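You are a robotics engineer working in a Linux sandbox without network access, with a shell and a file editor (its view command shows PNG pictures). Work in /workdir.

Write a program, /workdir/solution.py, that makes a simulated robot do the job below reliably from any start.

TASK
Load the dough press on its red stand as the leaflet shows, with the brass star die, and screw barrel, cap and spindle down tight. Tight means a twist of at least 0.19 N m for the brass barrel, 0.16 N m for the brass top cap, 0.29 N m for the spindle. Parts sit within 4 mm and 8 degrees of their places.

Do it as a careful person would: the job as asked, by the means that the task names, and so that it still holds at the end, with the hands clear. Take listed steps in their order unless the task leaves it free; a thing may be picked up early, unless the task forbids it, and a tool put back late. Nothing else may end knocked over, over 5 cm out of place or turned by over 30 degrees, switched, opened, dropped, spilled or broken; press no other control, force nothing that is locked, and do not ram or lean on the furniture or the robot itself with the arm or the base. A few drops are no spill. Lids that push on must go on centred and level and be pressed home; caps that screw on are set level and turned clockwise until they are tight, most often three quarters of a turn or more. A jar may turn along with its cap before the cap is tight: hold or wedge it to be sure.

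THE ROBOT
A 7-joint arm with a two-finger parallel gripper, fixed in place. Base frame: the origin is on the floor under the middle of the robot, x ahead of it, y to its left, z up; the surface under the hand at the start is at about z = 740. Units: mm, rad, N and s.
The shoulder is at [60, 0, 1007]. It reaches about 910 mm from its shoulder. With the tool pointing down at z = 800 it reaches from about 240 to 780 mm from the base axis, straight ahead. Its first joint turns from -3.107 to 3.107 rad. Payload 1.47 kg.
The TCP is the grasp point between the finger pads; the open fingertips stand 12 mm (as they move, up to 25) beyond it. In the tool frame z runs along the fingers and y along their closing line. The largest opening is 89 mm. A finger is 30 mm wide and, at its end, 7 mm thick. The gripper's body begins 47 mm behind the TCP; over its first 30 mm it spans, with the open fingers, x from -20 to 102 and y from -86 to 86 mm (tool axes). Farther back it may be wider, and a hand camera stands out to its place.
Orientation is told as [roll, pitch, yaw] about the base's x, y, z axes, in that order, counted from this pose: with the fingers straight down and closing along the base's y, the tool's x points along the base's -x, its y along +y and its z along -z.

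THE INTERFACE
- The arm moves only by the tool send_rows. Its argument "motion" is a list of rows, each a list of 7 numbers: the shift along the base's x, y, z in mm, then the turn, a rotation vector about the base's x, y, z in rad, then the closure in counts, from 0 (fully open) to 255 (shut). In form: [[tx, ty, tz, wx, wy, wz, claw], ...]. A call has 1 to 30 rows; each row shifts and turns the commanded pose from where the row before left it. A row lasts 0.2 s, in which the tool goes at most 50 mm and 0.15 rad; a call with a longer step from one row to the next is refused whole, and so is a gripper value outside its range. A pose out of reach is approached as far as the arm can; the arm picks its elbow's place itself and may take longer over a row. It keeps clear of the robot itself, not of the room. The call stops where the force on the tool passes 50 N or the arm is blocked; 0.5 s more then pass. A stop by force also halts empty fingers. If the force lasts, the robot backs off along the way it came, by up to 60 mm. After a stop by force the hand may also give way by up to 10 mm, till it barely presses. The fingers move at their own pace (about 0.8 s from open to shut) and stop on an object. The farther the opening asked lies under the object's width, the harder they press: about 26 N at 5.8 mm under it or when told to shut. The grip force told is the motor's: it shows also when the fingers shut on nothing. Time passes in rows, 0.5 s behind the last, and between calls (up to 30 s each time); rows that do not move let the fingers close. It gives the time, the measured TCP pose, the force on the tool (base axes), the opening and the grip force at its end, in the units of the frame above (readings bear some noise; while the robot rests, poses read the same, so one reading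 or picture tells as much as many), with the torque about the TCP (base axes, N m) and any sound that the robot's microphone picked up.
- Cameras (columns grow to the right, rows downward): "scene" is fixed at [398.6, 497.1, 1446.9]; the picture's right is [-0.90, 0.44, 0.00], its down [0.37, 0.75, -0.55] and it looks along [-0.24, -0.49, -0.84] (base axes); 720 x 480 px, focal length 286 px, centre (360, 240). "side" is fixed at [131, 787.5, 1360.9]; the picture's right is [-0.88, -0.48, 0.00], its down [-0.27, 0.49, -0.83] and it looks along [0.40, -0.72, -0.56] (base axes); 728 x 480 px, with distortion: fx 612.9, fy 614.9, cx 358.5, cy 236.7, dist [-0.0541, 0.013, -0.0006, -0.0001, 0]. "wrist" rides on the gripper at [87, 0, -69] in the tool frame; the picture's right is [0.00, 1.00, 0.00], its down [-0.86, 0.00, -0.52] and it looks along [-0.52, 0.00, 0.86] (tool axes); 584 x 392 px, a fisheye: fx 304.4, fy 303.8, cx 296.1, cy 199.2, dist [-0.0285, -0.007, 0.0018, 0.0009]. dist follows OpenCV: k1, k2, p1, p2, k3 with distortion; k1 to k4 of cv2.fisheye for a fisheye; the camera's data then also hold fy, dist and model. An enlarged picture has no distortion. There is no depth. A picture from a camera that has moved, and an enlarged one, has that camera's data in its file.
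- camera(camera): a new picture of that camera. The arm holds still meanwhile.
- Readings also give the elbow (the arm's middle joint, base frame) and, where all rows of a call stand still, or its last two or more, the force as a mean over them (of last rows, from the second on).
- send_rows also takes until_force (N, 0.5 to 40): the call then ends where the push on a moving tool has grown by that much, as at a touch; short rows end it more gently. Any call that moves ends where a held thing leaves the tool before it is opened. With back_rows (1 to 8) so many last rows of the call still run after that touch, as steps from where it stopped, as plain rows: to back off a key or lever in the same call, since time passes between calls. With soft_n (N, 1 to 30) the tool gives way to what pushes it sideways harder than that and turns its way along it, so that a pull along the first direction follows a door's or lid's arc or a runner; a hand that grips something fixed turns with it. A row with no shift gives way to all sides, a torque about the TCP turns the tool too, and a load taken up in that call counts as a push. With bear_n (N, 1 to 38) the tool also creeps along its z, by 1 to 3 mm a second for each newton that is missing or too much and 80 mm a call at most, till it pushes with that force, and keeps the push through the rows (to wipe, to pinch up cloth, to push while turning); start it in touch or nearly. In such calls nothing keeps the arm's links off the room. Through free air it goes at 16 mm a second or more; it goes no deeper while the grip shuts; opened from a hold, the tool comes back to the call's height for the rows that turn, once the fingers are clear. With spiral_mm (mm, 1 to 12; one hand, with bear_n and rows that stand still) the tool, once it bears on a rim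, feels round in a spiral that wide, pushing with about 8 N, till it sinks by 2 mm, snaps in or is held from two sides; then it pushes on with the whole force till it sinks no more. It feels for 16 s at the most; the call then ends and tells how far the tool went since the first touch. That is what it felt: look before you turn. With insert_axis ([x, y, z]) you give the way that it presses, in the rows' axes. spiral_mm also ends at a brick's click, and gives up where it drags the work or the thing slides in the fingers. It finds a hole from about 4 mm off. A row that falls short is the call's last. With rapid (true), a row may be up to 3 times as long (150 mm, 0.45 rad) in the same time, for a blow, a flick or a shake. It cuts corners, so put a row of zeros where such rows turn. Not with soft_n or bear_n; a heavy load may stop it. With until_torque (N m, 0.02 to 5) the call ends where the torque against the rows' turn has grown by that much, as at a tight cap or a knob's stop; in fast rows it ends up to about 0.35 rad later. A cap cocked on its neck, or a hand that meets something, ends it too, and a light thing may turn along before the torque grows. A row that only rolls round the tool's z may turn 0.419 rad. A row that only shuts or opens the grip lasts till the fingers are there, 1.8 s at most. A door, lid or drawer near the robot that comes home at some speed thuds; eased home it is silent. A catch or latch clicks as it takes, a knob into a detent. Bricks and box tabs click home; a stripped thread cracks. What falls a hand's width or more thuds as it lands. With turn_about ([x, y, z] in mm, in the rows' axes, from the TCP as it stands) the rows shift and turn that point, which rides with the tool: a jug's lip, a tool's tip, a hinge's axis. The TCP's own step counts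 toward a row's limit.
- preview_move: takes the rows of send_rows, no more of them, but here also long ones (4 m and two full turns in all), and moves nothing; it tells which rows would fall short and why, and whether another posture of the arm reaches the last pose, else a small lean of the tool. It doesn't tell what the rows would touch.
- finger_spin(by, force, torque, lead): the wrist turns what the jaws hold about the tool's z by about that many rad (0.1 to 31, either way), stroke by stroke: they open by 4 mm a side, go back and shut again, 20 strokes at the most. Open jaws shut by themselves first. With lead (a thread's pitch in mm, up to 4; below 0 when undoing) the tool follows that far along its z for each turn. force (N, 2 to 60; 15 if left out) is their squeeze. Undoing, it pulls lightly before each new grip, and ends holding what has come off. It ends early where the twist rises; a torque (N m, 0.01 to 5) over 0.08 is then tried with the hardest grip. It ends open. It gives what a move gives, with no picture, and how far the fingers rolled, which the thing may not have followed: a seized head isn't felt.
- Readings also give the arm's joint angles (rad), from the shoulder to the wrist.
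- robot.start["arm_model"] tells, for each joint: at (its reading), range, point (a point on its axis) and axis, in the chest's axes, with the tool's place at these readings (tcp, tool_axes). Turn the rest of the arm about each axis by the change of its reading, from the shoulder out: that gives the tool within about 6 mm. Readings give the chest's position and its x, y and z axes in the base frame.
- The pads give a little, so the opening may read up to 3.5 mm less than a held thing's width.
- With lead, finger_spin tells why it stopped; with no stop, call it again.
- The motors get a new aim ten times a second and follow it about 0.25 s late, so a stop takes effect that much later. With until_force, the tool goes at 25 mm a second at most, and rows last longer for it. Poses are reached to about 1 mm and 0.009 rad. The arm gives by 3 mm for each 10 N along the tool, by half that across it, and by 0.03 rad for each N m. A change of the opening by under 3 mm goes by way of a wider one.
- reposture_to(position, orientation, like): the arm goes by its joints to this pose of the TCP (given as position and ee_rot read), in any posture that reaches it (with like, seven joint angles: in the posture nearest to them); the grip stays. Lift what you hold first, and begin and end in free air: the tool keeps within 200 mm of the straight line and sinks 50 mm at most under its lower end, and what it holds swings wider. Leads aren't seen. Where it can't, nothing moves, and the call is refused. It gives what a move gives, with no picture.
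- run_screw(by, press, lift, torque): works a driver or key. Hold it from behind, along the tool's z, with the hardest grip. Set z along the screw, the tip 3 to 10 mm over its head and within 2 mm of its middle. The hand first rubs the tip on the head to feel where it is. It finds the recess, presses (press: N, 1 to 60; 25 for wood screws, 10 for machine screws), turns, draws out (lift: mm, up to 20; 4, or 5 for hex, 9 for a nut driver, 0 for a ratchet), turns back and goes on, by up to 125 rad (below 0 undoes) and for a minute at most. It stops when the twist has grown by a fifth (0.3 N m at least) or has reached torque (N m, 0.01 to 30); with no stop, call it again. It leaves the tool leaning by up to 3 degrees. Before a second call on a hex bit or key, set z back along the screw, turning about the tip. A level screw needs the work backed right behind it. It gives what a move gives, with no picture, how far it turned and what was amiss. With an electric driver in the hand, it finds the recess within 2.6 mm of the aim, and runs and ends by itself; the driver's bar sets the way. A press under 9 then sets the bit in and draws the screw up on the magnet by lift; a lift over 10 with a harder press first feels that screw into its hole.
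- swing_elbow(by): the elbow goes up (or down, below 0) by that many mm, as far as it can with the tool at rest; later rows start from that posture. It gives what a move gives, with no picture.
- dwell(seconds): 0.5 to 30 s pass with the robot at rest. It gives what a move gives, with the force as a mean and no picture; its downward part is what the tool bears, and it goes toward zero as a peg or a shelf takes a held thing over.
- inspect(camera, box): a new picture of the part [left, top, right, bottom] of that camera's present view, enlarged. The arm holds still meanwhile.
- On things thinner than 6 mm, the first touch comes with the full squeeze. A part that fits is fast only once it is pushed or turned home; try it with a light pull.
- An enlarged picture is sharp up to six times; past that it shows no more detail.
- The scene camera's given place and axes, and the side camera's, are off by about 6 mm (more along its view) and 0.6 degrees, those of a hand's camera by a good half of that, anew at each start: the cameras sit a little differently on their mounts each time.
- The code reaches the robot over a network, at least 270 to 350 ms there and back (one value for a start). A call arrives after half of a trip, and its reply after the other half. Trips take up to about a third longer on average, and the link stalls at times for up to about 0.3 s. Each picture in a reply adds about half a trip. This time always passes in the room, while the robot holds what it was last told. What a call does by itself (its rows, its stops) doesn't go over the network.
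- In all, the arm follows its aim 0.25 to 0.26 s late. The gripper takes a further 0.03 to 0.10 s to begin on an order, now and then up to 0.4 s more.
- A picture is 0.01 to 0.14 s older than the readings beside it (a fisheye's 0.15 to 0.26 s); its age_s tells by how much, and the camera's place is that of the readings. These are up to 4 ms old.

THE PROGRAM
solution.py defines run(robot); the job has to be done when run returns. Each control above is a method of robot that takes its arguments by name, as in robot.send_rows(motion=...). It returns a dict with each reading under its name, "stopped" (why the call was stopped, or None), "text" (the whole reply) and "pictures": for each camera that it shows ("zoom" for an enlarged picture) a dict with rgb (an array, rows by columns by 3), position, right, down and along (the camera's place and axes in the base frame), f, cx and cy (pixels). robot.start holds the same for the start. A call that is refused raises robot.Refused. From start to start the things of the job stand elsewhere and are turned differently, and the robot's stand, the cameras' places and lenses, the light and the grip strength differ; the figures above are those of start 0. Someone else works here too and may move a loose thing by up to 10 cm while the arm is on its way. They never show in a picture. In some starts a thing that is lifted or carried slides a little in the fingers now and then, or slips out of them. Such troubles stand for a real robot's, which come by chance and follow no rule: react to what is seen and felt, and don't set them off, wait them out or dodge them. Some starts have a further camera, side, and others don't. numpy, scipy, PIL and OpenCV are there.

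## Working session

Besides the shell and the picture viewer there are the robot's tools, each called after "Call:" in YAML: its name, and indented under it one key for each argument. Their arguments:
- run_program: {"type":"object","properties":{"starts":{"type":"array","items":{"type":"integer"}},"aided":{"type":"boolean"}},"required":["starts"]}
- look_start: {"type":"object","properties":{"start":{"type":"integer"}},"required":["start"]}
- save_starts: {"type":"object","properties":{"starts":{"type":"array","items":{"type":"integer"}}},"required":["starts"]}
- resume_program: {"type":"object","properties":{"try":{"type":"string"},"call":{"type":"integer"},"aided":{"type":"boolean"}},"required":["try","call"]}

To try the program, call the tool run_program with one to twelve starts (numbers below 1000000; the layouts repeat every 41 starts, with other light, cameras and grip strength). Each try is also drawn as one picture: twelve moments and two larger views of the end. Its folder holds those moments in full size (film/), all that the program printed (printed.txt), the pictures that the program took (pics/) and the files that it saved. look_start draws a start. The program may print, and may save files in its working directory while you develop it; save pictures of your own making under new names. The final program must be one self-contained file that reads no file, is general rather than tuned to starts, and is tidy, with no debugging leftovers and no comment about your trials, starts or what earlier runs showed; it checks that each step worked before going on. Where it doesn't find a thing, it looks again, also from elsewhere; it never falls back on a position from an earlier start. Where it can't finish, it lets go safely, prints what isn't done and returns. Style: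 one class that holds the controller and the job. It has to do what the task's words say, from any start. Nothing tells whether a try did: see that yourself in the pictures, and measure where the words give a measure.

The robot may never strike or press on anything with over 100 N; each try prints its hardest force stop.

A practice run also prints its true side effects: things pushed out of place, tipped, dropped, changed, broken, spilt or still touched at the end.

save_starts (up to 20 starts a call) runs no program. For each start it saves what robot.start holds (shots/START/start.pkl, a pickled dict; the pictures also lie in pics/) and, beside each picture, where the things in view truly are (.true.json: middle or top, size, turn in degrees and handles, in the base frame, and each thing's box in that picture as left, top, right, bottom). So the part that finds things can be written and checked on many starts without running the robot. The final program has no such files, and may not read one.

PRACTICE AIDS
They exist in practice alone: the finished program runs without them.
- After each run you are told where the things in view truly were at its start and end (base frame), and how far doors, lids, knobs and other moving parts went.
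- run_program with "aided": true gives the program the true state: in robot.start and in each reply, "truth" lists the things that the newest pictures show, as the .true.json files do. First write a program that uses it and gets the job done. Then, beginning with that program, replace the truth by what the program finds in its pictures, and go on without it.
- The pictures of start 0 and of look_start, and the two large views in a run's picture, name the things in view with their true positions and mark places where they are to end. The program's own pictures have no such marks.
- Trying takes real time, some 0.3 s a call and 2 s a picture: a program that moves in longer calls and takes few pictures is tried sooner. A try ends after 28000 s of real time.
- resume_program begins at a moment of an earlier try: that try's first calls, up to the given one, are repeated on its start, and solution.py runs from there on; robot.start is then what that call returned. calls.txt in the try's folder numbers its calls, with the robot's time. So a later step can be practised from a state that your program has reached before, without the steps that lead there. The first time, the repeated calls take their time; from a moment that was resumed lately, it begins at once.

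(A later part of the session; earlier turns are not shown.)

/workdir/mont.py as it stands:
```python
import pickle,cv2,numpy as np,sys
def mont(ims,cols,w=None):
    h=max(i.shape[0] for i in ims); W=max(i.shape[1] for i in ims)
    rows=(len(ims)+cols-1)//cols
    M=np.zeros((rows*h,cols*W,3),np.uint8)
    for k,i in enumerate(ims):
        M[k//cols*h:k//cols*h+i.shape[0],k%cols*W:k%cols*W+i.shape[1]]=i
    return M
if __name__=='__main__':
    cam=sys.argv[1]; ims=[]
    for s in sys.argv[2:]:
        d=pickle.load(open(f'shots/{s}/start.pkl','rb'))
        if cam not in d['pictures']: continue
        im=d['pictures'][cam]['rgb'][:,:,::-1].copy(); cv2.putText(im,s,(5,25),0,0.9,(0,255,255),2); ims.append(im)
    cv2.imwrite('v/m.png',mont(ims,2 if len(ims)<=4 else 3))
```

```bash
cd /workdir; cat src/e_hand.py src/f_plan.py
```

```text
# ---------------------------------------------------------------- the hand and the arm

FULL_OPENING = 88.7
CAMERA = Pose(np.array([87.0, 0.0, -69.0]), np.array([[0, 1, 0], [-0.8557, 0, -0.5175], [-0.5175, 0, 0.8557]]).T)
SHOULDER = np.array([60.0, 0.0, 1007.0])
UPPER_ARM, FOREARM = 297.7, 351.1


def fingertip(opening):
    """How far the fingertips stand beyond the TCP."""
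    return float(np.sqrt(55 ** 2 - (opening / 2 - 9) ** 2)) - 29.6


def hand_boxes(opening):
    """One half of the hand as boxes in the tool's frame, the two of the finger first."""
    pad, tip, link = opening / 2, fingertip(opening), 60 + 0.3 * opening
    return np.array([
        [[-16, pad, tip - 8], [16, pad + 7, tip]],
        [[-16, pad, tip - 40], [16, pad + 14, tip - 8]],
        [[-16, pad, tip - 60], [16, pad + 20, tip - 38]],
        [[-16, pad, -80], [16, (pad + 20 + link) / 2, tip - 48]],
        [[-16, pad, -80], [16, link, tip - 58]],
        [[-22, 0, -70], [29, 52, -47]],
        [[-38, 0, -150], [38, 52, -66]],
        [[-57, 0, -122], [-30, 18, -78]],
        [[74, 0, -98], [111, 16, -61]],
        [[30, 0, -128], [80, 10, -80]],
        [[-45, 0, -300], [45, 56, -150]]], float)


@cache
def hand_skin(opening):
    """Points all over the hand, closest together on the fingers."""
    points = []
    for k, (low, high) in enumerate(hand_boxes(opening)):
        counts = np.ceil((high - low) / (4 if k < 2 else 11)).astype(int)
        steps = np.indices(counts + 1).reshape(3, -1).T / counts
        points.append(low + (high - low) * steps[(steps % 1 == 0).any(1)])
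    points = np.vstack(points)
    return np.vstack([points, points * [1, -1, 1]])


def in_boxes(boxes, local, margin=0.0):
    """Which points lie in one of the boxes or in its mirror image."""
    local = np.stack([local[..., 0], np.abs(local[..., 1]), local[..., 2]], -1)[..., None, :]
    return ((local > boxes[:, 0] - margin) & (local < boxes[:, 1] + margin)).all(-1).any(-1)


def azimuth(point):
    return float(np.arctan2(point[1] - SHOULDER[1], point[0] - SHOULDER[0]))


def wrist_of(tool):
    """With the elbow up: the wrist's place from the shoulder, the forearm's direction and that on to the tool's axis."""
    flange = tool.along(-247) - SHOULDER
    forearm = outward = unit(flange * [1, 1, 0])
    for _ in range(3):
        across = unit(forearm - tool.axis * (forearm @ tool.axis))
        across = across if across @ outward > 0 else -across
        wrist = flange - 76 * across
        stretch = norm(wrist)
        dip = np.arccos(np.clip((stretch ** 2 + FOREARM ** 2 - UPPER_ARM ** 2) / (2 * stretch * FOREARM), -1, 1))
        forearm = turn(unit(np.cross(UP, wrist)) * (dip + 0.22)) @ unit(wrist)
    return wrist, forearm, across


def posture(tool):
    """With the elbow up: the arm's stretch, the wrist's bend and the last joint's angle."""
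    wrist, forearm, across = wrist_of(tool)
    bend = np.arctan2(forearm @ across, forearm @ tool.axis)
    return norm(wrist), float(bend), float(np.arctan2(-across @ tool.R[:, 1], across @ tool.R[:, 0]))


def arm_underside(tool):
    """Points under the middle of the wrist and of the forearm."""
    wrist, forearm, _ = wrist_of(tool)
    return SHOULDER + wrist - np.outer(np.arange(0, 201, 40), forearm) - 65 * UP


def reachable(tool, spare=8.0):
    stretch, bend, roll = posture(tool)
    return 135 + spare < stretch < UPPER_ARM + FOREARM - spare and bend > 0.15 and -2.75 < roll < 2.55


def rolled_axes(point, roll, lean=0.0):
    """The tool's axes over this point, with the last joint near roll and the back leaning to the robot."""
    bearing = azimuth(point)
    return tool_axes(bearing - np.pi - roll, UP * np.cos(lean) - heading(bearing) * np.sin(lean))


def sweep(start, goal, step, start_roll=None):
    """Poses from start to goal, on an arc round the shoulder and within the last joint's range."""
    ends = []
    for pose, joint in ((start, start_roll), (goal, None)):
        yaw, lean = yaw_and_lean(pose.R)
        bearing, joint = azimuth(pose.p), posture(pose)[2] if joint is None else joint
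        roll = joint + wrap(bearing - np.pi - yaw - joint)
        ends.append(np.r_[norm((pose.p - SHOULDER)[:2]), bearing, pose.p[2], roll, turn(-UP * bearing) @ lean])
    change = ends[1] - ends[0]
    length = norm([change[0], change[1] * max(ends[0][0], ends[1][0]), change[2]])
    angle = abs(change[1] - change[3]) + norm(change[4:]) + abs(change[1]) * max(norm(end[4:]) for end in ends)
    poses = []
    for radius, bearing, height, roll, *lean in np.linspace(*ends, int(max(length / step, angle / 0.14)) + 2):
        axes = turn(turn(UP * bearing) @ lean) @ tool_axes(bearing - np.pi - roll)
        poses.append(Pose(SHOULDER * [1, 1, 0] + radius * heading(bearing) + UP * height, axes))
    return poses


def viewing_pose(target, roll, distance, slant, floor, lean=0.0):
    """A tool pose with the target in the picture, slant off the tool's axis, and the hand above floor."""
    ray = np.array([-np.sin(slant), 0, np.cos(slant)])
    for lean in np.arange(lean, 1.0, 0.1):
        axes = rolled_axes(target, roll, lean)
        tool = Pose(target - axes @ (CAMERA.p + distance * ray), axes)
        rise = max(0.0, floor - tool.at(hand_skin(FULL_OPENING))[:, 2].min())
        tool = tool.shifted(axes @ ray * rise / (axes @ ray)[2])
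        if reachable(tool, 20):
            return tool
    return None


# ---------------------------------------------------------------- planning

@dataclass(frozen=True)
class Step:
    """One picture of the leaflet. Heights are those of the part's foot over the stand's plate.

    grips are (height of the pads' middle on the part, reach of the fingertips past it, width there).
    The part is set on at seat, or let go up to fall above that. Screwed with torque, it ends at home.
    """
    shape: Shape
    grips: tuple
    seat: float
    home: float
    fall: float = 0.0
    torque: float = 0.0


STEPS = (
    Step(DIE, ((8.6, 3.4, 47), (7.3, 2, 47)), seat=8, home=8),
    Step(BARREL, ((72, 16, 50), (50, 11, 50)), seat=11.2, home=1.5, torque=0.35),
    Step(DOUGH, ((34, 8, 38), (24, 8, 38)), seat=19.5, home=19.5, fall=62),
    Step(PISTON, ((20, 6.5, 16), (7, 4.5, 41)), seat=67.5, home=67.5, fall=19),
    Step(CAP, ((9, 6, 57.6), (14.5, 3.5, 57.6)), seat=92.5, home=83.5, torque=0.32),
    Step(SPINDLE, ((83, 10, 64), (83, 5, 64), (50, 4, 11.6)), seat=105.7, home=93.5, torque=0.4))
LEAN_LIMIT = 1.1
YAWS = np.radians(np.arange(0, 360, 15))
PITCH = 3.0


class Terrain:
    """The height of what stands on the table, as a map made from points on the things."""
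    CELL, HALF = 2.0, 320

    def __init__(self, centre, heights=None):
        self.centre = centre[:2]
        self.grown = {0: np.full((2 * self.HALF + 1,) * 2, TABLE, np.float32) if heights is None else heights}

    def adding(self, *clouds):
        heights = self.grown[0].copy()
        for points in clouds:
            np.maximum.at(heights, self.cells(points), points[:, 2])
        return Terrain(self.centre, cv2.morphologyEx(heights, cv2.MORPH_CLOSE, np.ones((3, 3), np.uint8)))

    def cells(self, points):
        index = np.clip((points[..., :2] - self.centre) / self.CELL + self.HALF + 0.5, 0, 2 * self.HALF).astype(int)
        return index[..., 0], index[..., 1]

    def height(self, points, margin=0):
        """The greatest height within margin of each point."""
        if margin not in self.grown:
            self.grown[margin] = grow(self.grown[0], int(margin / self.CELL))
        return self.grown[margin][self.cells(points)]

    def gap(self, points, margin=0):
        """How far the points could sink together."""
        return float((points[:, 2] - self.height(points, margin)).min())

    def hides(self, points, eye):
        sight = points[:, None] + unit(eye - points)[:, None] * np.arange(5.0, 150.0, 3.0)[:, None]
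        return (sight[..., 2] < self.height(sight) - 2).any(1)


def slab(half_x, half_y, height):
    grid = ground_grid([0, 0], max(half_x, half_y), 2).reshape(-1, 3)
    return grid[(np.abs(grid[:, 0]) <= half_x) & (np.abs(grid[:, 1]) <= half_y)] + UP * height


STAND_SKIN = np.vstack([slab(*PLATE, 0), slab(54, 60, -54), NECK.skin])


def leaflet_slope(foot):
    """The space that is left to the leaflets, which lean back behind the work, in the stand's frame."""
    x, y = np.mgrid[0:300:3.0, -700:700:3.0].reshape(2, -1)
    return np.c_[foot + x, y, np.minimum(1.43 * x, 265) + TABLE - PLATE_TOP]


def ground_under(shape, pose):
    """What the part rests on: a level patch or, if it stands askew, the slope up to the edge that tips it."""
    points = ground_grid(pose.at(shape.middle), shape.reach + 25, 2).reshape(-1, 3)
    points[:, 2] = lowest = pose.at(shape.skin)[:, 2].min()
    if pose.tilt < 0.7:
        points[:, 2] += np.clip((pose.p - points) @ pose.axis / pose.axis[2], 0, 14)
    return points[points[:, 2] >= lowest] - UP


@dataclass(eq=False)
class Hold:
    """A way to hold a part: its pose in the tool's frame, where it is pinched, its width there and a cost."""
    shape: Shape
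    held: Pose
    height: float
    width: float
    cost: float = 0.0

    @property
    def standoff(self):
        """How far the tool must draw back for its fingertips to be well clear of the part."""
        return fingertip(self.width) - self.held.at(self.shape.skin)[:, 2].min() + 14


@cache
def holds_of(step):
    """All ways to hold the part: down its axis, pitched about the pads' closing line, and the dough by its ends."""
    shape, holds = step.shape, []

    def add(axes, offset, height, depth, width, cost):
        held = Pose(UP * height - axes @ [offset, 0, fingertip(width) - depth], axes).inverse()
        if not in_boxes(hand_boxes(width + 1), held.at(shape.skin)).any():
            holds.append(Hold(shape, held, height, width, cost + 0.003 * offset ** 2))

    for rank, grip in enumerate(step.grips):
        add(TOOL_DOWN, 0, *grip, 0.6 * rank)
        for pitch, side, offset in product(np.radians([10, 20, *range(30, 181, 15)]), (1, -1), (0, 8, -8, 13, -13)):
            add(turn([0, side * pitch, 0]) @ TOOL_DOWN, offset, *grip, 3 * pitch + 0.6 * rank)
    if shape is DOUGH:
        for side in (1, -1):
            add(turn([0, np.pi / 2, 0]) @ tool_axes(side * np.pi / 2), 0, shape.height / 2, 8, shape.height, 6.0)
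    return holds


def lean_of(tool):
    return float(np.arccos(np.clip(-tool.axis[2], -1, 1)))


def crowding(terrain, points):
    """How near the points come to the things beside them: 0 for plenty of room, infinite for a touch."""
    for margin, cost in ((2, np.inf), (4, 2.5), (8, 1.0), (16, 0.3)):
        if terrain.gap(points, margin) < 0.4:
            return cost
    return 0.0


def arm_gap(terrain, tool):
    return terrain.gap(arm_underside(tool), 56)


def plan_grasp(step, pose, terrain, risk, leads_on):
    """The best grasp (hold, tool, opening) that the arm reaches, that touches nothing else and leads on, or None.

    The queue holds each grasp first at the least that it can cost, and once checked at its full cost.
    """
    queue, order = [], count()
    for yaw in np.linspace(0, 2 * np.pi, 36 if len(step.shape.bodies) == 1 else 2, endpoint=False):
        part = pose @ Pose(np.zeros(3), turn(UP * yaw))
        for hold in holds_of(step):
            tool = part @ hold.held.inverse()
            if lean_of(tool) < LEAN_LIMIT:
                heappush(queue, (hold.cost + lean_of(tool), next(order), hold, tool, None))
    while queue:
        cost, _, hold, tool, opening = heappop(queue)
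        back = tool.shifted(-tool.axis * hold.standoff)
        if opening:
            return hold, tool, opening
        if leads_on(hold) and reachable(tool) and reachable(back) and arm_gap(terrain, tool) > 0:
            for opening, narrow in ((hold.width + 14, 0.0), (hold.width + 7, 0.5)):
                swept = np.vstack([tool.at(hand_skin(opening)), tool.at(hand_skin(hold.width)), back.at(hand_skin(opening))])
                more = narrow + crowding(terrain, swept) + 0.1 * abs(posture(tool)[2]) + risk(tool, opening)
                if np.isfinite(more):
                    heappush(queue, (cost + more, next(order), hold, tool, opening))
    return None


def free_turn(tool, about, most):
    """How far the arm can turn the tool clockwise round the upright line through about."""
    for angle in np.arange(0.0, most, 0.3):
        if not reachable(tool.turned(-UP * (angle + 0.3), about)):
            return angle
    return most


def plan_release(hold, places, terrain, fall, roll):
    """The best tool pose for letting the part go in one of these poses or up to fall above it, or None."""
    options = []
    for rank, place in places:
        tool = place @ hold.held.inverse()
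        if lean_of(tool) > LEAN_LIMIT:
            continue
        hand = np.vstack([tool.at(hand_skin(hold.width)), tool.at(hand_skin(hold.width + 8))])
        rise = max(0.0, (1.5 if fall else 0.2) - terrain.gap(hand))
        tool = tool.shifted(UP * rise)
        if rise <= fall + 2.5 and reachable(tool) and reachable(tool.shifted(UP * 50)) and arm_gap(terrain, tool) > 0:
            crowded = terrain.gap(hand[hand[:, 2] > hand[:, 2].min() + 35] + UP * rise, 16) < 0
            options.append((rank + crowded + 0.3 * abs(posture(tool)[2] - roll), tool))
    return min(options, key=lambda option: option[0], default=(0, None))[1]
```

```bash
cd /workdir; sed -n 1,330p src/g_job.py
```

```text
# ---------------------------------------------------------------- the job

class Mishap(Exception):
    """Something didn't work out, and may be tried again."""


class Failure(Exception):
    """The job can't go on."""


class DoughPressJob:
    def __init__(self, robot):
        self.robot, self.state = robot, robot.start
        self.claw = 0.0
        self.mount = np.zeros(6)
        self.stand = self.post = self.wood = self.rough = self.bare = self.hold = None
        self.loose, self.loaded, self.tried = {}, {}, []
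        self.drop = None; self.rng = np.random.default_rng(SEED + int(abs(robot.start['wrist_force'][0] * 1000 + robot.start['position'][0] * 10 + robot.start['pictures']['scene']['position'][0] * 10)))  #DEV
        self.terrain = self.around = Terrain(SHOULDER)

    # ------------------------------------------------------------ moving

    @property
    def tool(self):
        axes = Rotation.from_euler("xyz", self.state["ee_rot"]).as_matrix() @ TOOL_DOWN
        return Pose(np.array(self.state["position"], float), axes)

    @property
    def roll(self):
        return self.state["joint angles"][6]

    @property
    def holding(self):
        return self.hold is not None and abs(self.state["opening"] + 1 - self.hold.width) < 4

    def check_hold(self):
        if self.hold and not self.holding:
            raise Mishap(f"the {self.hold.shape.name} slipped out")

    def send(self, rows, **options):
        """Runs the rows with the present grip, and tells why they were stopped, if they were."""
        for first in range(0, len(rows), 30):
            motion = [[*map(float, row), self.claw] for row in rows[first:first + 30]]
            if self.drop is not None and len(rows) > 8:  #DEV
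                for k, row in enumerate(motion):  #DEV
                    if first + k >= self.drop * (len(rows) - 3): row[6] = self.claw = 255 * (1 - (self.hold.width + 12) / FULL_OPENING)  #DEV
            self.state = self.robot.send_rows(motion=motion, **options)
            if self.state.get('sound'): log('SOUND', self.state['sound'], self.state['t'])  #DEV
            if self.state["stopped"] and (not options or 'left' in self.state['stopped'] or 'blocked' in self.state['stopped']): log('STOP', self.state['stopped'], self.state['t'], self.state['position'], self.state['wrist_force'])  #DEV
            if self.state["stopped"]:
                return self.state["stopped"]
        return None

    def follow(self, poses, step=40.0, rest=2, **options):
        rows, last = [], self.tool
        for pose in poses:
            shift, spin = pose.p - last.p, turn_vector(pose.R @ last.R.T)
            pieces = max(1, int(np.ceil(max(norm(shift) / step, norm(spin) / 0.145))))
            rows += [np.r_[shift, spin] / pieces] * pieces
            last = pose
        return self.send(rows + [np.zeros(6)] * rest, **options)

    def shift(self, by, step=20.0, **options):
        return self.follow([self.tool.shifted(by)], step, **options)

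    def settle(self, goal):
        """Makes up for what the arm is off, by less each time, as each move ends with some scatter."""
        self.follow([goal], 10)
        for share in (1 / 2, 1 / 3):
            miss = np.r_[goal.p - self.tool.p, turn_vector(goal.R @ self.tool.R.T)]
            self.send([share * miss] + [np.zeros(6)] * 2)

    def feel(self, by, step, force):
        """Shifts the tool from where it was told to be till it meets something, and tells whether it did."""
        pieces = int(np.ceil(norm(by) / step))
        return bool(self.send([np.r_[by / pieces, 0, 0, 0]] * pieces + [np.zeros(6)] * 2, until_force=force))

    def travel(self, goal):
        """Goes to the goal by the lowest way on which the hand and its load clear everything."""
        self.straighten_arm()
        body, load = hand_skin(round(self.state["opening"])), self.hold
        if load:
            body = np.vstack([body, load.held.at(load.shape.skin)])
        path = sweep(self.tool, goal, 30 if load else 45, self.roll)
        if norm(goal.p - self.tool.p) > 12 or len(path) > 2:
            needs = [max(10 - self.terrain.gap(pose.at(body), 16), -arm_gap(self.terrain, pose),
                         TABLE + 50 - pose.at(body)[:, 2].min(), 0) for pose in path]
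            path = [pose.shifted(UP * need) for pose, need in zip(path, ndimage.maximum_filter1d(needs, 3))]
        stop = self.follow([*path, goal], 30 if load else 48)
        self.drop = None  #DEV
        self.check_hold()
        if stop or norm(self.tool.p - goal.p) > 10:
            raise Mishap(f"the arm didn't get there ({stop or 'out of reach'})")

    def straighten_arm(self):
        """Swings the elbow back up if it has wandered to one side."""
        side = np.cross(UP, heading(azimuth(self.tool.along(-247))))
        if abs((self.state["elbow"] - SHOULDER) @ side) > 90:
            log('elbow', self.state['elbow'], np.array(self.state['joint angles']), end=' -> ')  #DEV
            self.state = self.robot.swing_elbow(by=300)
            log(self.state['elbow'], np.array(self.state['joint angles']), self.state['stopped'], np.array(posture(self.tool)))  #DEV

    def grip(self, opening):
        self.claw = float(np.clip(255 * (1 - opening / FULL_OPENING), 0, 255))
        self.send([np.zeros(6)])

    def raise_elbow(self):
        """Lifts the hand over everything on the table and brings the arm into its elbow-up posture."""
        self.shift(UP * max(1110 - self.tool.p[2], 0), 45)
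        place = self.tool.p
        angles = Rotation.from_matrix(rolled_axes(place, -1.57) @ TOOL_DOWN).as_euler("xyz")
        self.state = self.robot.reposture_to(position=place.tolist(), orientation=angles.tolist(),
                                             like=[azimuth(place), -0.1, 0.0, 1.8, 0.0, 1.4, -1.57])

    # ------------------------------------------------------------ seeing

    def zoom(self, point, radius, blur=1.2):
        """An enlarged picture of the hand camera round this point."""
        camera = self.tool @ CAMERA
        lens = Lens({**self.robot.start["pictures"]["wrist"], "position": camera.p,
                     **dict(zip(("right", "down", "along"), camera.R.T))}, self.mount)
        middle, half = lens.project(point), max(radius * lens.scale(point), 25)
        if not lens.shows(middle):
            raise Mishap("the camera doesn't point at the work")
        box = np.r_[np.maximum(middle - half, 0), np.minimum(middle + half, lens.size)]
        reply = self.robot.inspect(camera="wrist", box=[int(edge) for edge in box])
        self.truth = {t['name']: t for t in reply.get('truth', [])}  #DEV
        self.pic = reply["pictures"]["zoom"]  #DEV
        return View(reply["pictures"]["zoom"], self.mount, blur)

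    def views(self, point, radius, stations, floor, blur=1.2):
        """Pictures of the point from those stations (roll, distance, slant, lean) that the arm reaches."""
        views = []
        for roll, distance, slant, lean in stations:
            pose = viewing_pose(point, roll, distance, slant, floor, lean)
            if pose:
                self.travel(pose)
                views.append(self.zoom(point, radius, blur))
        return views

    def close_views(self, point, radius, slant=0.45, twist=0.0):
        """Two near pictures of the point from either side."""
        near = np.sign(self.roll) or 1
        around = ground_grid(point, 70, 5)
        floor = np.clip(self.terrain.height(around).max() + 20, TABLE + 115, TABLE + 280)
        return self.views(point, radius, [(side * 1.4 + twist, 190, slant, 0) for side in (near, -near)], floor)

    def hidden(self):
        """A test for the points that the fingers, as they stand now, or other things hide from an eye."""
        tool, fingers, terrain = self.tool, hand_boxes(self.state["opening"])[:3], self.around

        def test(points, eye):
            covered = terrain.hides(points, eye)
            if norm(eye - tool.at(CAMERA.p)) < 15:
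                sight = points[:, None] + unit(eye - points)[:, None] * np.arange(0.0, 70.0, 3.0)[:, None]
                covered |= in_boxes(fingers, tool.local(sight), 1.0).any(1)
            return covered
        return test

    def map_terrain(self, shape=None):
        """Maps what is known to stand on the table: all of it, and what there is around this part."""
        clouds = [pose.at(other.skin) for other, pose in (self.loose | self.loaded).items() if other is not shape]
        if self.post:
            clouds.append(self.post.at(POST.skin(3.0)))
        own, foot = [], 120.0
        if shape in self.loose:
            own = [self.loose[shape].at(shape.skin)]
            foot = max(foot, self.stand.local(own[0])[:, 0].max() + 10)
        self.around = Terrain(self.stand.p).adding(self.stand.at(STAND_SKIN), self.stand.at(leaflet_slope(foot)), *clouds)
        self.terrain = self.around.adding(*own)

    def find_stand(self):
        views = [View(picture, blur=0.5) for picture in self.robot.start["pictures"].values()]
        for bearing in (0.0, 0.6, -0.6, 1.2, -1.2, None):
            if any(self.measure_stand(place) for _, place in stand_candidates(views)[:2]):
                return
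            if bearing is not None:
                point = SHOULDER * [1, 1, 0] + 520 * heading(bearing) + UP * TABLE
                views = self.views(point, 300, [(roll, 480, 0.4, 0) for roll in (-1.57, 1.57)], TABLE + 300, 0.8)
        raise Failure("the red stand wasn't found")

    def measure_stand(self, place):
        """Measures the stand's neck from all round, which also shows how the hand camera sits."""
        high = self.views(place, 110, [(roll, 380, 0.4, 0) for roll in (-1.57, 1.57)], TABLE + 300)
        found = stand_candidates(high)
        if not found or found[0][0] < 0.35:
            return False
        place = found[0][1]
        stations = (2.5, 175, 0.55, 0), (1.2, 210, 0.3, 0.4), (0, 175, 0.55, 0), (-1.2, 175, 0.55, 0.4), (-2.5, 200, 0.3, 0)
        near = self.views(place + UP * NECK.height, 45, stations, TABLE + 140)
        fit = locate_neck(place, high + near, self.mount)
        log('neck', fit.pose.p, fit.support, self.mount)  #DEV
        if len(near) < 3 or fit.support < 0.8:
            self.mount[:] = 0
            return False
        yaws = azimuth(place) + np.radians(np.arange(-90, 90))
        yaw = yaws[np.argmax(sum(plate_scores(view, fit.pose.p, yaws) for view in high))]
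        self.stand = Pose(fit.pose.p, turn(UP * yaw))
        self.map_terrain()
        return True

    def search(self, shapes, tiles, twist=0.0):
        """Looks down on the tiles from both sides, notes where these parts lie, and gives the pictures."""
        views = []
        for roll, order in ((twist - 1.57, tiles), (twist + 1.57, tiles[::-1])):
            for tile in order:
                views += self.views(np.r_[tile[:2], TABLE + 12], 170, [(roll, 430, 0.37, 0)], TABLE + 290, 0.8)
        if self.wood is None:
            self.wood = wood_hue(views)
        known = [self.stand.at(NECK.skin)] + [pose.at(shape.skin) for shape, pose in self.loaded.items()]
        table = ground_grid(np.mean(tiles, axis=0), np.ptp(tiles, axis=0).max() / 2 + 260, 3)
        plate = ground_grid(self.stand.p, 60, 3)
        for shape in shapes:
            spots = [(place, TABLE) for place in colour_spots(shape, views, self.wood, table, TABLE, known)[:8]]
            spots += [(place, PLATE_TOP) for place in colour_spots(shape, views, self.wood, plate, PLATE_TOP, known)[:1]]
            self.loose.pop(shape, None)
            if pose := best_sighting(shape, views, self.wood, spots):
                self.note(shape, pose)
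                known.append(pose.at(shape.skin))
        return views

    def note(self, shape, pose):
        self.loose[shape] = pose
        if shape is SPINDLE and shape.in_post(pose):
            self.post = pose

    def survey(self, wide=False):
        """Finds all parts that are still to be loaded, and where the table is bare."""
        if wide:
            tiles = [(x, y) for k, x in enumerate((-230, 0, 230)) for y in (380, 140, -100, -340)[::(-1) ** k]]
        else:
            tiles = [(x, y) for k, x in enumerate((-130, 130)) for y in (210, -40, -290)[::(-1) ** k]]
        shapes = [shape for shape in (DOUGH, BARREL, CAP, DIE, PISTON, SPINDLE) if shape not in self.loaded]
        views = self.search(shapes, [self.stand.at([x, y, 0]) for x, y in tiles], 0.7 * wide)
        grid = ground_grid(self.stand.p, Terrain.HALF * Terrain.CELL, Terrain.CELL)
        self.rough, self.bare = table_maps(views, grid, self.wood)
        keep('table', rough=self.rough.astype(np.float16), bare=self.bare, stand=(self.stand.p, self.stand.R), mount=self.mount.copy(), wood=self.wood, loose={s.name: (p.p, p.R) for s, p in self.loose.items()})  #DEV

    def examine(self, shape, twist=0.0):
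        """Measures the part from near, where it was last seen. Gives those pictures, or None if it isn't there."""
        self.map_terrain(shape)
        last = self.loose[shape]
        place = last.at(shape.mark)
        views = self.close_views(last.at(shape.middle), shape.reach + 22, twist=twist)
        if len(views) < 2:
            return None
        lowest = last.at(shape.skin)[:, 2].min()
        fit = identify(shape, place, views, TABLE if lowest < TABLE + 30 else lowest - 9, self.hidden(), [last])
        if fit.pose.tilt < SLIGHT_TILT:
            level = fit.pose.turned(swing(fit.pose.axis, UP), fit.pose.at(shape.middle))
            fit = fit_outline(shape, level, views, (1.2, 0.8, 0.5), level=True, hidden=self.hidden())
        share = colour_share(shape, fit.pose, views, self.wood, self.hidden())
        log('examine', shape.name, self.err(shape, last), self.err(shape, fit.pose), f'sup {fit.support:.2f} col {share:.2f}')  #DEV
        if fit.support < 0.5 or share < 0.5:
            return None
        self.note(shape, fit.pose)
        self.map_terrain(shape)
        return views

    def locate(self, shape):
        """Measures the part, looking farther and farther afield if it isn't where it was."""
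        for effort in range(4):
            if effort == 1 and shape in self.loose:
                self.search([shape], [self.loose[shape].p])
            elif effort > 1:
                self.survey(wide=effort > 2)
            if shape in self.loose and (views := self.examine(shape, 0.5 * (effort - 2) * (effort > 0))):
                return views
        raise Failure(f"the {shape.name} wasn't found")

    # ------------------------------------------------------------ picking and placing

    def seat_for(self, step, hold):
        """A tool pose that sets the part on the press. The spindle must then be turned far before it is let go."""
        places = []
        if step.shape is SPINDLE and self.post and angle_between(hold.held.axis, -UP) > 0.45:
            return None
        for yaw in YAWS:
            place = Pose(self.stand.along(step.seat), turn(UP * yaw))
            room = free_turn(place @ hold.held.inverse(), place.p, 4.5) if step.shape is SPINDLE else 4.5
            if room > 1.7:
                places.append((-room, place))
        return plan_release(hold, places, self.around, step.fall, self.roll if self.holding else 0.0)

    def bare_spot(self, shape):
        """A patch of bare table within easy reach, for setting a part down."""
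        grid = ground_grid(self.stand.p, Terrain.HALF * Terrain.CELL, Terrain.CELL)
        room = ndimage.distance_transform_edt(self.bare & (self.around.height(grid) < TABLE + 2)) * Terrain.CELL
        cost = (np.abs(np.linalg.norm((grid - SHOULDER)[..., :2], axis=2) - 480)
                + 0.3 * np.linalg.norm((grid - self.stand.p)[..., :2], axis=2)
                + 8 * np.maximum(shape.reach + 40 - room, 0) + 2 * np.maximum(130 - room, 0))
        return grid[np.unravel_index(cost.argmin(), cost.shape)]

    def rest_for(self, hold, spot, tilt):
        """A tool pose that sets the part down at this tilt. If it lies, its top should point half towards the robot."""
        if hold.shape is SPINDLE and not tilt:
            poses = [Pose(self.post.p, turn(UP * yaw)) for yaw in YAWS if self.post]
        else:
            poses = [hold.shape.resting(spot, TABLE, turn(UP * yaw) @ turn([0, pitch, 0]))
                     for yaw, pitch in product(YAWS, {tilt, -tilt})]
        places = []
        for pose in poses:
            if lean_of(tool := pose @ hold.held.inverse()) < LEAN_LIMIT:
                places.append((6 * abs(pose.axis @ heading(azimuth(spot)) + 0.6) + self.clutter(tool, hold.width), pose))
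        return plan_release(hold, places, self.around, 0.0, 0.0)

    def clutter(self, tool, opening):
        """How likely the pictures make it that the fingertips meet a low edge, or the hand a low thing."""
        local = hand_skin(opening)
        points = tool.at(local)
        cells = self.terrain.cells(points)
        tips, low = points[:, 2] < TABLE + 14, (points[:, 2] < TABLE + 45) & (local[:, 2] < -30)
        return 3 * self.rough[cells][tips].sum() / max(tips.sum(), 1) + 0.03 * (low & ~self.bare[cells]).sum()

    def grasp_risk(self, tool, opening):
        """What speaks against this grasp: the clutter, and failed tries like it. Two of these rule it out."""
        failed = sum(abs(other.R[:, 1] @ tool.R[:, 1]) ** 8 for other in self.tried
                     if norm(other.p - tool.p) < 20 and angle_between(other.axis, tool.axis) < 0.3)
        return self.clutter(tool, opening) + (3 * failed if failed < 1.3 else np.inf)

    def choose_grasp(self, step):
        """The best grasp that lets the part go straight onto the press or, failing that, be set down better."""
        shape, pose = step.shape, self.loose[step.shape]
        around = self.around.adding(ground_under(shape, pose))
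        spot = self.bare_spot(shape)
        for tilt in (None, *shape.stable):
            leads_on = cache(lambda hold: self.seat_for(step, hold) if tilt is None else self.rest_for(hold, spot, tilt))
            if grasp := plan_grasp(step, pose, around, self.grasp_risk, leads_on):
                hold, tool, opening = grasp  #DEV
                log('grasp', f'hold {hold.cost:.2f} lean {lean_of(tool):.2f} open {opening} via {tilt} crowd {crowding(around, tool.at(hand_skin(opening)))} risk {self.grasp_risk(tool, opening):.2f}', np.array(posture(tool)))  #DEV
```

```bash
cd /workdir; sed -n 331,640p src/g_job.py
```

```text
                return grasp
        self.tried.clear()
        raise Mishap(f"the fingers can't get at the {shape.name}")

    def pick(self, step):
        shape = step.shape
        views = self.locate(shape)
        hold, tool, opening = self.choose_grasp(step)
        seen = self.loose[shape]
        self.tried.append(tool)
        self.grip(opening)
        self.travel(tool.shifted(-tool.axis * hold.standoff))
        view, hidden = self.zoom(seen.at(shape.middle), shape.reach + 10), self.hidden()
        check = fit_outline(shape, seen, [view], (2.5, 1.5, 0.8), level=True, hidden=hidden)
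        fit = fit_outline(shape, seen, views + [view], (1.5, 0.8, 0.5), level=True, hidden=hidden)
        log('pregrasp', self.err(shape, check.pose), f'{check.support:.2f}', self.err(shape, fit.pose), f'{fit.support:.2f}')  #DEV
        if check.support < 0.4 or norm((check.pose.p - seen.p)[:2]) > 3.5:
            raise Mishap(f"the {shape.name} isn't where it was")
        tool = tool.shifted(fit.pose.p - seen.p)
        self.settle(tool.shifted(-tool.axis * hold.standoff))
        if self.feel(tool.axis * hold.standoff, 4, 4) and (tool.p - self.tool.p) @ tool.axis > 1.2 + lean_of(tool):
            log('met', tool.p - self.tool.p, self.state['wrist_force'])  #DEV
            raise Mishap(f"the fingers met something beside the {shape.name}")
        self.grip(0)
        self.hold = replace(hold, held=hold.held.shifted(self.tool.local(tool.p) * [1, 0, 1]))
        log('gripped', self.state['opening'], self.tool.p - tool.p, self.state['wrist_force'], np.array(self.state['joint angles']))  #DEV
        if not self.holding:
            raise Mishap(f"the fingers didn't close on the {shape.name} as they should")
        self.terrain = self.around
        if self.feel(seen.axis * 50 if shape is SPINDLE and shape.in_post(seen) else UP * 15, 5, 14):
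            log('lift stop', self.state['stopped'], self.tool.p - tool.p, self.state['wrist_force'], self.state['opening'])  #DEV
            self.check_hold()
            if self.state["wrist_force"][2] < -6:
                self.feel(tool.p - self.tool.p, 2, 25)
                self.let_go()
                raise Mishap(f"the {shape.name} didn't come up")
        self.tried.pop()

    def measure_held(self):
        """Sees how the part sits in the fingers. Gives how far its foot is from where it was thought to be, or None."""
        tool, shape = self.tool, self.hold.shape
        thought = tool @ self.hold.held
        view = self.zoom(thought.at(shape.middle), shape.reach + 18)
        fit = fit_held(shape, thought, self.hold.height, tool, view, self.hidden())
        keep('held', shape=shape.name, thought=(thought.p, thought.R), height=self.hold.height, tool=(tool.p, tool.R), pic=self.pic, mount=self.mount.copy(), opening=self.state['opening'], truth=self.truth.get(shape.name))  #DEV
        log('->', tool.inverse().R @ (fit.pose.along(self.hold.height) - thought.along(self.hold.height)), f'{np.degrees(angle_between(fit.pose.axis, thought.axis)):.1f}', self.err(shape, fit.pose))  #DEV
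        if fit.support < 0.4:
            return None
        seen = Pose(fit.pose.p, turn(swing(thought.axis, fit.pose.axis)) @ thought.R)
        self.hold = replace(self.hold, held=tool.inverse() @ seen)
        return norm(seen.p - thought.p)

    def carry(self, plan, clearance, exact=True):
        """Brings the part over the place that plan gives for the present hold, and gives the pose for letting go."""
        for _ in range(4):
            release = plan(self.hold)
            if release is None:
                return None
            place = release @ self.hold.held
            self.travel(release.shifted(UP * clearance(place)))
            moved = self.measure_held()
            if moved is None and exact:
                raise Mishap(f"the {self.hold.shape.name} can't be made out in the fingers")
            if moved is None or (moved < 3 and plan(self.hold)):
                release = place @ self.hold.held.inverse()
                self.settle(release.shifted(UP * clearance(place)))
                return release
        raise Mishap(f"the {self.hold.shape.name} keeps sliding in the fingers")

    def let_go(self):
        """Opens the fingers and draws them back till they are clear of the part."""
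        hold, self.hold = self.hold, None
        self.loose[hold.shape] = self.tool @ hold.held
        self.grip(hold.width + 8)
        self.shift(-self.tool.axis * hold.standoff)
        self.map_terrain(hold.shape)

    def lower(self, release, beyond, short):
        """Lowers the held part till it rests, feeling round if it stops short. Gives how high it stays."""
        self.feel(-UP * (self.tool.p[2] - release.p[2] + beyond), 2, 5)
        log('set on', f'short {self.tool.p[2] - release.p[2]:.1f}', (self.tool @ self.hold.held).p - self.stand.p, bool(self.state['stopped']), self.state['wrist_force'], self.state['opening'])  #DEV
        if self.holding and self.tool.p[2] - release.p[2] > short:
            self.send([np.zeros(6)] * 2, bear_n=5, spiral_mm=3, insert_axis=[0, 0, -1])
            log('spiral', f'short {self.tool.p[2] - release.p[2]:.1f}', (self.tool @ self.hold.held).p - self.stand.p, self.state['stopped'])  #DEV
        self.check_hold()
        return self.tool.p[2] - release.p[2]

    def set_down(self):
        """Sets the held part on a bare patch of the table, or the spindle into its post, upright if it can be."""
        shape = self.hold.shape
        spot = self.bare_spot(shape)
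        for tilt in shape.stable:
            in_post = shape is SPINDLE and not tilt
            release = self.carry(lambda hold: self.rest_for(hold, spot, tilt), lambda place: 65 if in_post else 25, False)
            if release:
                log('set down', shape.name, tilt, f'lean {lean_of(release):.2f}', np.array(posture(release)), spot)  #DEV
                if self.lower(release, 4, 15 if in_post else np.inf) > 15 and in_post:
                    raise Mishap("the spindle doesn't go into its post")
                return self.let_go()
        raise Mishap(f"the {shape.name} can't be set down")

    def set_on(self, step):
        """Lowers the held part onto or into the press and lets it go, if that works with this hold."""
        hover = self.around.height(self.stand.p, 26) + 14 + 0.2 * step.shape.height
        shape = step.shape  #DEV
        if self.drops and self.seat_for(step, self.hold): self.drops -= 1; self.drop = self.rng.uniform(0.5, 1.0); log('INJECT', shape.name, f'{self.drop:.2f}', self.state['t'])  #DEV
        for _ in range(3):
            release = self.carry(lambda hold: self.seat_for(step, hold), lambda place: hover - place.p[2])
            if release is None:
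                return
            above = self.tool
            down = self.lower(release, 0, 5) < 5 if step.fall else self.lower(release, 4, 1.8) < 3
            if down and (step.shape is not SPINDLE or self.start_thread()):
                return self.let_go()
            self.shift(UP * (above.p[2] - self.tool.p[2]))

    # ------------------------------------------------------------ screwing

    def twist(self, angle, sink=PITCH, rate=0.14, **options):
        """Turns the tool clockwise round the press's axis, sinking so much a turn. Tells whether it was stopped."""
        pieces = int(np.ceil(angle / rate))
        row = np.r_[-UP * sink / (2 * np.pi), -UP] * angle / pieces
        return bool(self.send([row] * pieces + [np.zeros(6)] * 3, **options))

    def steady_twist(self):
        """The twist that the resting hand bears, from several readings."""
        readings = []
        for _ in range(5):
            self.send([np.zeros(6)])
            readings.append(self.state["wrist_torque"][2])
        log(' steady', readings, end='')  #DEV
        return float(np.mean(readings))

    def start_thread(self):
        """Turns the held spindle into the cap, and tries with a light pull whether the thread has taken it."""
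        pinch = (self.tool @ self.hold.held).along(self.hold.height)
        angle = free_turn(self.tool, pinch, 4.5)
        self.twist(max(angle, 0.3), sink=0, bear_n=3, insert_axis=[0, 0, -1], turn_about=(pinch - self.tool.p).tolist())
        low = self.tool.p[2]
        self.send([np.r_[UP, 0, 0, 0]] * 4 + [np.zeros(6)] * 3)
        rise = self.tool.p[2] - low
        log('thread', angle, f'rise {rise:.1f}', self.state['mean force'], (self.tool @ self.hold.held).p - self.stand.p)  #DEV
        taken = rise < 1.8 and self.state["mean force"][2] < -2
        self.send([np.r_[-UP, 0, 0, 0]] * 3)
        return taken

    def wind(self, step):
        """Screws the spindle down by its handle, half a turn at a time. Tells whether it got tight."""
        width = step.grips[0][2]
        for _ in range(16):
            self.grip(0)
            if abs(self.state["opening"] - width) > 4:
                break
            tight = self.twist(max(2.1 - self.roll, 0.1), rate=0.1, until_torque=0.4 * step.torque)
            while tight and self.roll < 2.4:
                self.twist(0.05)
                log(f'  {self.roll:.2f}:{self.state["wrist_torque"][2]:.2f}', self.state.get('sound', ''), end='')  #DEV
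                if self.state["wrist_torque"][2] > step.torque and self.steady_twist() > step.torque - 0.01:
                    self.grip(width + 10)
                    return True
            self.grip(width + 10)
            self.send([np.r_[0, 0, 0, -self.tool.axis * np.pi / 8]] * 8 + [np.zeros(6)] * 2)
        self.grip(width + 10)
        return False

    def spin(self, step):
        """Screws the barrel or the cap down. Tells whether it got tight."""
        for _ in range(3):
            self.state = self.robot.finger_spin(by=25, force=20, torque=step.torque, lead=PITCH)
            self.claw = 255 * (1 - self.state["opening"] / FULL_OPENING)
            log('spin', self.state['fingers rolled'], self.state['stopped'], self.state.get('sound', ''))  #DEV
            if "twist" in (self.state["stopped"] or ""):
                return True
        return False

    def tighten(self, step, pose):
        """Takes the part, which stands on the press in this pose, from above and screws it down."""
        hold = holds_of(step)[0]
        yaw = np.arctan2(pose.R[1, 0], pose.R[0, 0])
        turns = (0, np.pi) if step.shape is SPINDLE else np.arange(0, 6.2, 0.3)
        places = [(0, Pose(np.r_[self.stand.p[:2], pose.p[2]], turn(UP * (yaw + more)))) for more in turns]
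        tool = plan_release(hold, places, self.around, 3.0, -1.0)
        if tool is None:
            raise Mishap(f"the hand can't get over the {step.shape.name}")
        standoff = hold.standoff
        self.grip(hold.width + 12)
        self.travel(tool.shifted(UP * standoff))
        self.settle(tool.shifted(UP * standoff))
        tight = not self.feel(-UP * standoff, 4, 4) and (self.wind if step.shape is SPINDLE else self.spin)(step)
        self.shift(UP * standoff)
        return tight

    # ------------------------------------------------------------ the steps

    def on_press(self, step):
        """The part's pose, if the pictures show it standing upright on the press's axis."""
        shape = step.shape
        self.map_terrain(shape)
        home = upright(self.stand.along(step.home))
        guesses = [home.turned(UP * yaw, home.p) for yaw in (np.arange(0, np.pi, 0.1) if shape is SPINDLE else [0])]
        for twist in (0.0, -0.8):
            views = self.close_views(home.along(shape.height), shape.radius + 16, 0.25 if step.fall else 0.45, twist)
            if len(views) < 2:
                continue
            hidden = self.hidden()
            rises = range(-4, round(step.seat - step.home) + 6)
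            fits = [fit_outline(shape, guess, views, hidden=hidden) for guess in search_outline(shape, guesses, views, 3, rises, 2, hidden)]
            fit = max(fits, key=lambda fit: fit.support)
            share = colour_share(shape, fit.pose, views, self.wood, hidden)
            off = fit.pose.at(shape.middle) - home.at(shape.middle)
            if shape is SPINDLE: log('TRUTH', {k: (v['centre'], v.get('turn'), v.get('yaw')) for k, v in self.truth.items() if k in [s.shape.name for s in STEPS]})  #DEV
            log('on press', shape.name, off, f'tilt {np.degrees(fit.pose.tilt):.1f} sup {fit.support:.2f} col {share:.2f}', self.err(shape, fit.pose))  #DEV
            if (fit.support > (0.5 if share > 0.4 else 0.75) and fit.pose.tilt < (0.2 if step.fall else 0.07)
                    and norm(off[:2]) < (4.5 if step.fall else 2.5) and -4.5 < off[2] < step.seat - step.home + 3.5):
                self.loose[shape] = fit.pose
                return fit.pose
        return None

    def advance(self, step):
        """Does the next thing that this part needs, and tells whether it is now loaded."""
        shape = step.shape
        if self.holding:
            self.set_down()
        near = shape in self.loose and norm((self.loose[shape].at(shape.middle) - self.stand.p)[:2]) < 25
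        if not (near and (pose := self.on_press(step))):
            self.pick(step)
            self.set_on(step)
            return False
        if not step.torque:
            return True
        if not self.tighten(step, pose):
            raise Mishap(f"the {shape.name} didn't get tight")
        pose = self.on_press(step)
        if pose is None or pose.p[2] > self.stand.p[2] + step.home + 3.5:
            raise Mishap(f"the {shape.name} isn't screwed home")
        return True

    def load(self, step):
        shape = step.shape
        self.tried.clear()
        self.drops = int(shape.name in DROP)  #DEV
        for _ in range(12):
            try:
                if self.advance(step):
                    log('LOADED', shape.name, self.state['t'], f'cpu {time.process_time():.0f} wall {time.time() - T0:.0f}')  #DEV
                    self.loaded[shape] = self.loose.pop(shape)
                    return
            except (Mishap, self.robot.Refused) as mishap:
                print(f"Trying again: {mishap}.")
                log('MISHAP', mishap, self.state['t'])  #DEV
                self.recover()
        raise Failure(f"the {shape.name} couldn't be loaded")

    def recover(self):
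        """Draws the hand back and, if the part has left it, notes where that part has likely come down."""
        if self.hold and not self.holding:
            shape = self.hold.shape
            place = (self.tool @ self.hold.held).at(shape.mark)
            self.loose[shape] = shape.resting(place, self.around.height(place), np.eye(3))
            self.hold = None
            self.grip(max(self.state["opening"] + 12, 40))
        self.shift(-self.tool.axis * 40)

    def stand_clear(self):
        """Puts down whatever the hand still holds, and lifts the hand off the work."""
        if self.holding:
            try:
                self.set_down()
            except Mishap:
                self.feel(UP * (TABLE - self.tool.p[2]), 4, 4)
                self.let_go()
        self.shift(UP * max(TABLE + 260 - self.tool.p[2], 0), 45)

    def run(self):
        try:
            self.raise_elbow()
            self.find_stand()
            self.survey()
            for step in STEPS:
                self.load(step)
            print("The press is loaded and screwed tight.")
        except (Failure, Mishap, self.robot.Refused) as trouble:
            left = ", ".join(step.shape.name for step in STEPS if step.shape not in self.loaded)
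            print(f"Stopped, as {trouble}. Not done: {left}.")
        self.stand_clear()

    def err(self, shape, pose):  #DEV
        t = self.truth.get(shape.name)  #DEV
        pts = pose.at(shape.skin)  #DEV
        return f"[{' '.join(f'{v:.1f}' for v in pose.at(shape.middle) - t['centre'])} t{np.degrees(pose.tilt):.0f}/{t['tilt']}]" if t else f'{pose.at(shape.middle).round()} t{np.degrees(pose.tilt):.0f}'  #DEV


import time; T0 = time.time(); LOG = open('log.txt', 'w')  #DEV
KEPT = count()  #DEV
SEED, DROP = 0, ("brass star die", "brass barrel", "dough roll", "white piston", "brass top cap", "spindle")  #DEV
def keep(kind, **d):  #DEV
    import pickle; pickle.dump(d, open(f'{kind}_{next(KEPT):03}.pkl', 'wb'))  #DEV
def log(*a, **k):  #DEV
    print(*a, **k, file=LOG, flush=True)  #DEV


def run(robot):
    np.set_printoptions(suppress=True, precision=2, linewidth=200)  #DEV
    DoughPressJob(robot).run()
```

```bash
cd /workdir; cat t8.py; cat dev.py; cat t5.py; ./lg.sh 029 5 | tail -30
```

```text
from dev import *
class R: 
    start=pickle.load(open('/workdir/shots/7/start.pkl','rb'))
ims=[]; rng=np.random.default_rng(0)
for s,k,truth,n in ((5,3,(518,216,893),2),(15,3,(514,269,889),2),(11,0,(556,272,820),2),(16,0,(558,327,820),2)):
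    r=f'runs/029_start{s}'; d=pickle.load(open(f'{r}/table_000.pkl','rb'))
    views=[View(loadpic(f),d['mount']) for f in sorted(glob.glob(f'{r}/pics/*_zoom.png'))[-2:]]
    job=DoughPressJob(R); job.stand=Pose(*d['stand']); shape=STEPS[k].shape
    for st in STEPS[:k]: job.loaded[st.shape]=upright(job.stand.along(st.home))
    job.map_terrain(shape); hidden=job.around.hides
    for _ in range(3):
        t=time.time(); fit=identify_anyhow(shape,np.array(truth)+rng.uniform(-18,18,3),views,hidden,[(NECK,job.stand),*job.loaded.items()],d['wood'])
        print(s,fit.pose.at(shape.middle)-truth,np.degrees(fit.pose.tilt),fit.support,colour_share(shape,fit.pose,views,d['wood'],hidden),time.time()-t)
import glob,pickle,json,time,sys,os
for f in sorted(glob.glob('/workdir/src/[a-g]_*.py')): exec(compile(open(f).read(),f,'exec'))
from mont import mont
np.set_printoptions(suppress=True,precision=3,linewidth=170)
def lz(f): return list(pickle.load(open(f,'rb'))['pictures'].values())[0]
def draw(view,shape,pose,im=None,z=1,col=(255,0,255),hidden=None):
    if im is None: im=cv2.resize(np.clip(view.rgb,0,255).astype(np.uint8)[:,:,::-1],None,fx=z,fy=z,interpolation=cv2.INTER_CUBIC).copy()
    for u in view.outline(shape,pose,2.5,hidden)[1]:
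        if np.all(np.abs(u)<5000): cv2.circle(im,tuple(np.round(((u+.5)*z-.5)*16).astype(int)),14,col,-1,cv2.LINE_AA,4)
    return im
def loadpic(path):
    d=json.load(open(path[:-4]+'.json')); d['rgb']=cv2.imread(path)[:,:,::-1].copy(); return d
def tilts(shape,xy,angles=(0,.2,.4),z=741):
    out=[]
    for t in angles:
        for a in np.arange(1 if t==0 else 8 if t<.3 else 12)*2*np.pi/(8 if t<.3 else 12):
            R=turn(heading(a)*t); c=R@shape.middle
            out.append(Pose(np.array([xy[0]-c[0],xy[1]-c[1],z-(shape.skin@R.T)[:,2].min()]),R))
    return out
def rundir(s): return glob.glob(f'/workdir/runs/01[2-5]_start{s}')[0]
def runpics(s): return [loadpic(f) for f in sorted(glob.glob(rundir(s)+'/pics/*_zoom.png'))]
def info(s): return json.load(open(rundir(s)+'/info.json'))
def survey(s,blur=.8):
    mount,p,yaw=pickle.load(open('/workdir/v/cal.pkl','rb'))[s]
    return [View(q,mount,blur) for q in runpics(s)[7:]],Pose(p,turn(UP*yaw)),info(s)['truth']
PARTS=[DIE,BARREL,DOUGH,PISTON,CAP,SPINDLE]
def crop(view,shape,pose,size=300,mark=True,extra=1.25):
    c=pose.at(shape.middle); h=shape.reach*extra*view.scale(c); u=view.project(c); z=size/(2*h)
    M=np.array([[z,0,size/2-z*u[0]],[0,z,size/2-z*u[1]]]); im=cv2.warpAffine(np.clip(view.rgb,0,255).astype(np.uint8)[:,:,::-1],M,(size,size),flags=cv2.INTER_CUBIC)
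    if mark:
        for p in view.outline(shape,pose,4)[1]: cv2.circle(im,tuple(np.round((M@np.r_[p,1])*16).astype(int)),14,(255,0,255),-1,cv2.LINE_AA,4)
    return im
from dev import *
import sys
class R: 
    start=pickle.load(open('/workdir/shots/7/start.pkl','rb'))
def log(*a,**k): pass
import dev; dev.log=log
seed=int(sys.argv[1]); rng=np.random.default_rng(seed)
stands=[]
for s in range(31):
    try:
        m,p,yaw=pickle.load(open('/workdir/v/cal.pkl','rb'))[s]; stands.append((s,p,yaw))
    except Exception as e: pass
if len(sys.argv)>3 and sys.argv[3]=='show':
    for s,p,y in stands: print(s,p,np.degrees(y).round(),np.degrees(azimuth(p)).round(),norm((p-SHOULDER)[:2]).__round__())
for n in range(int(sys.argv[2])):
    s,p,yaw=stands[rng.integers(len(stands))]
    k=rng.integers(6); k=int(os.environ.get("K",k)); step=STEPS[k]; shape=step.shape
    job=DoughPressJob(R); job.stand=Pose(p,turn(UP*yaw))
    job.rough=np.zeros((801,801)); job.bare=np.ones((801,801),bool)
    for st in STEPS[:k]: job.loaded[st.shape]=upright(job.stand.along(st.home))
    tilt=rng.choice({DIE:[0,np.pi,np.pi],BARREL:[1.63,1.63,np.pi],DOUGH:[1.57],PISTON:[0,2.3,2.3,1.57],CAP:[0,np.pi,2.72],SPINDLE:[1.53]}[shape])
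    while True:
        r=rng.uniform(60,200); a=rng.uniform(0,6.283); loc=r*heading(a)
        pose=shape.resting(job.stand.at(loc),TABLE,turn(UP*rng.uniform(0,6.283))@turn([0,tilt,0]))
        q=job.stand.local(pose.at(shape.skin))
        if not ((np.abs(q[:,0])<55)&(np.abs(q[:,1])<61)).any() and q[:,0].max()<170: break
    job.post=upright(job.stand.at([rng.uniform(-150,120),rng.choice([-1,1])*rng.uniform(120,250),-52])) if shape is SPINDLE else None
    job.loose[shape]=pose; hist=[]; t0=time.time()
    for it in range(5):
        job.map_terrain(shape)
        try: hold,tool,opening=job.choose_grasp(step)
        except Mishap: hist.append('NOGRASP'); break
        hist.append(f'g{lean_of(tool):.1f}(b{posture(tool)[1]:.1f},r{posture(tool)[2]:.1f})')
        if (rel:=job.seat_for(step,hold)): hist.append(f'SEAT{lean_of(rel):.1f}'); break
        spot=job.bare_spot(shape)
        for tl in shape.stable:
            if (rel:=job.rest_for(hold,spot,tl)): break
        job.loose[shape]=rel@hold.held; hist.append(f'r{lean_of(rel):.1f}->{tl:.1f}')
    else: hist.append('LOOP')
    print(shape.name[-6:],f't{tilt:.1f} s{s}',loc[:2].round(),f'ax{pose.axis@heading(azimuth(pose.p)):.1f}',' '.join(hist),f'{time.time()-t0:.0f}s',flush=True)
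=== /workdir/runs/029_start5
INJECT die 0.76 139.6
examine die [-0.4 0.3 0.0 t179/180] sup 0.87 col 0.98
grasp hold 9.75 lean 0.29 open 61 via 3.141592653589793 crowd 0.0 risk 0.66 [389.71 0.82 -2.66]
set down die 3.141592653589793 lean 0.34 [378.17 0.09 0.01] [315.65 458.19 0. ]
examine die t180 [316. 459. 745.] t178 sup 0.85 col 0.85
grasp hold 8.96 lean 0.56 open 61 via 3.141592653589793 crowd 0.0 risk 0.00 [591.52 1.54 -0. ]
pregrasp [316. 458. 745.] t178 0.54 [316. 459. 745.] t178 0.82
set down die 3.141592653589793 lean 0.58 [595.38 1.57 -0.01] [315.65 458.19 0. ]
examine die t180 [316. 459. 746.] t179 sup 0.85 col 0.85
grasp hold 7.39 lean 1.03 open 61 via 1.57 crowd 0.0 risk 0.39 [427.79 1.03 2.53]
pregrasp [315. 459. 747.] t179 0.83 [316. 459. 745.] t179 0.83
set down die 1.57 lean 0.59 [553.03 1.31 -0.62] [315.65 458.19 0. ]
examine die [-0.3 -0.2 0.0 t89/90] sup 0.83 col 1.00
grasp hold 3.65 lean 0.51 open 61 via None crowd 0.0 risk 0.00 [407.48 0.57 -1.95]
INJECT barrel 0.94 684.5
INJECT dough 0.95 883.2
INJECT piston 0.95 977.9
on press piston [-0.8 -0.51 8.02] tilt 4.2 sup 0.48 col 0.86 [0.9 3.7 -2.3 t4/63]
on press piston [-1.72 -2.86 -0.06] tilt 3.0 sup 0.37 col 0.85 [-0.1 1.3 -10.4 t3/63]
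examine piston [3.6 16.0 -9.2 t132/63] sup 0.50 col 0.81
MISHAP the fingers can't get at the piston 1039.8
on press piston [-0.23 -0.71 9.1 ] tilt 7.2 sup 0.46 col 0.86 [1.4 3.5 -1.2 t7/63]
examine piston [2.8 0.9 -11.6 t171/63] sup 0.69 col 0.72
MISHAP the fingers can't get at the piston 1116.8
examine piston [2.6 0.4 -12.1 t169/63] sup 0.71 col 0.70
MISHAP the fingers can't get at the piston 1191.0
```

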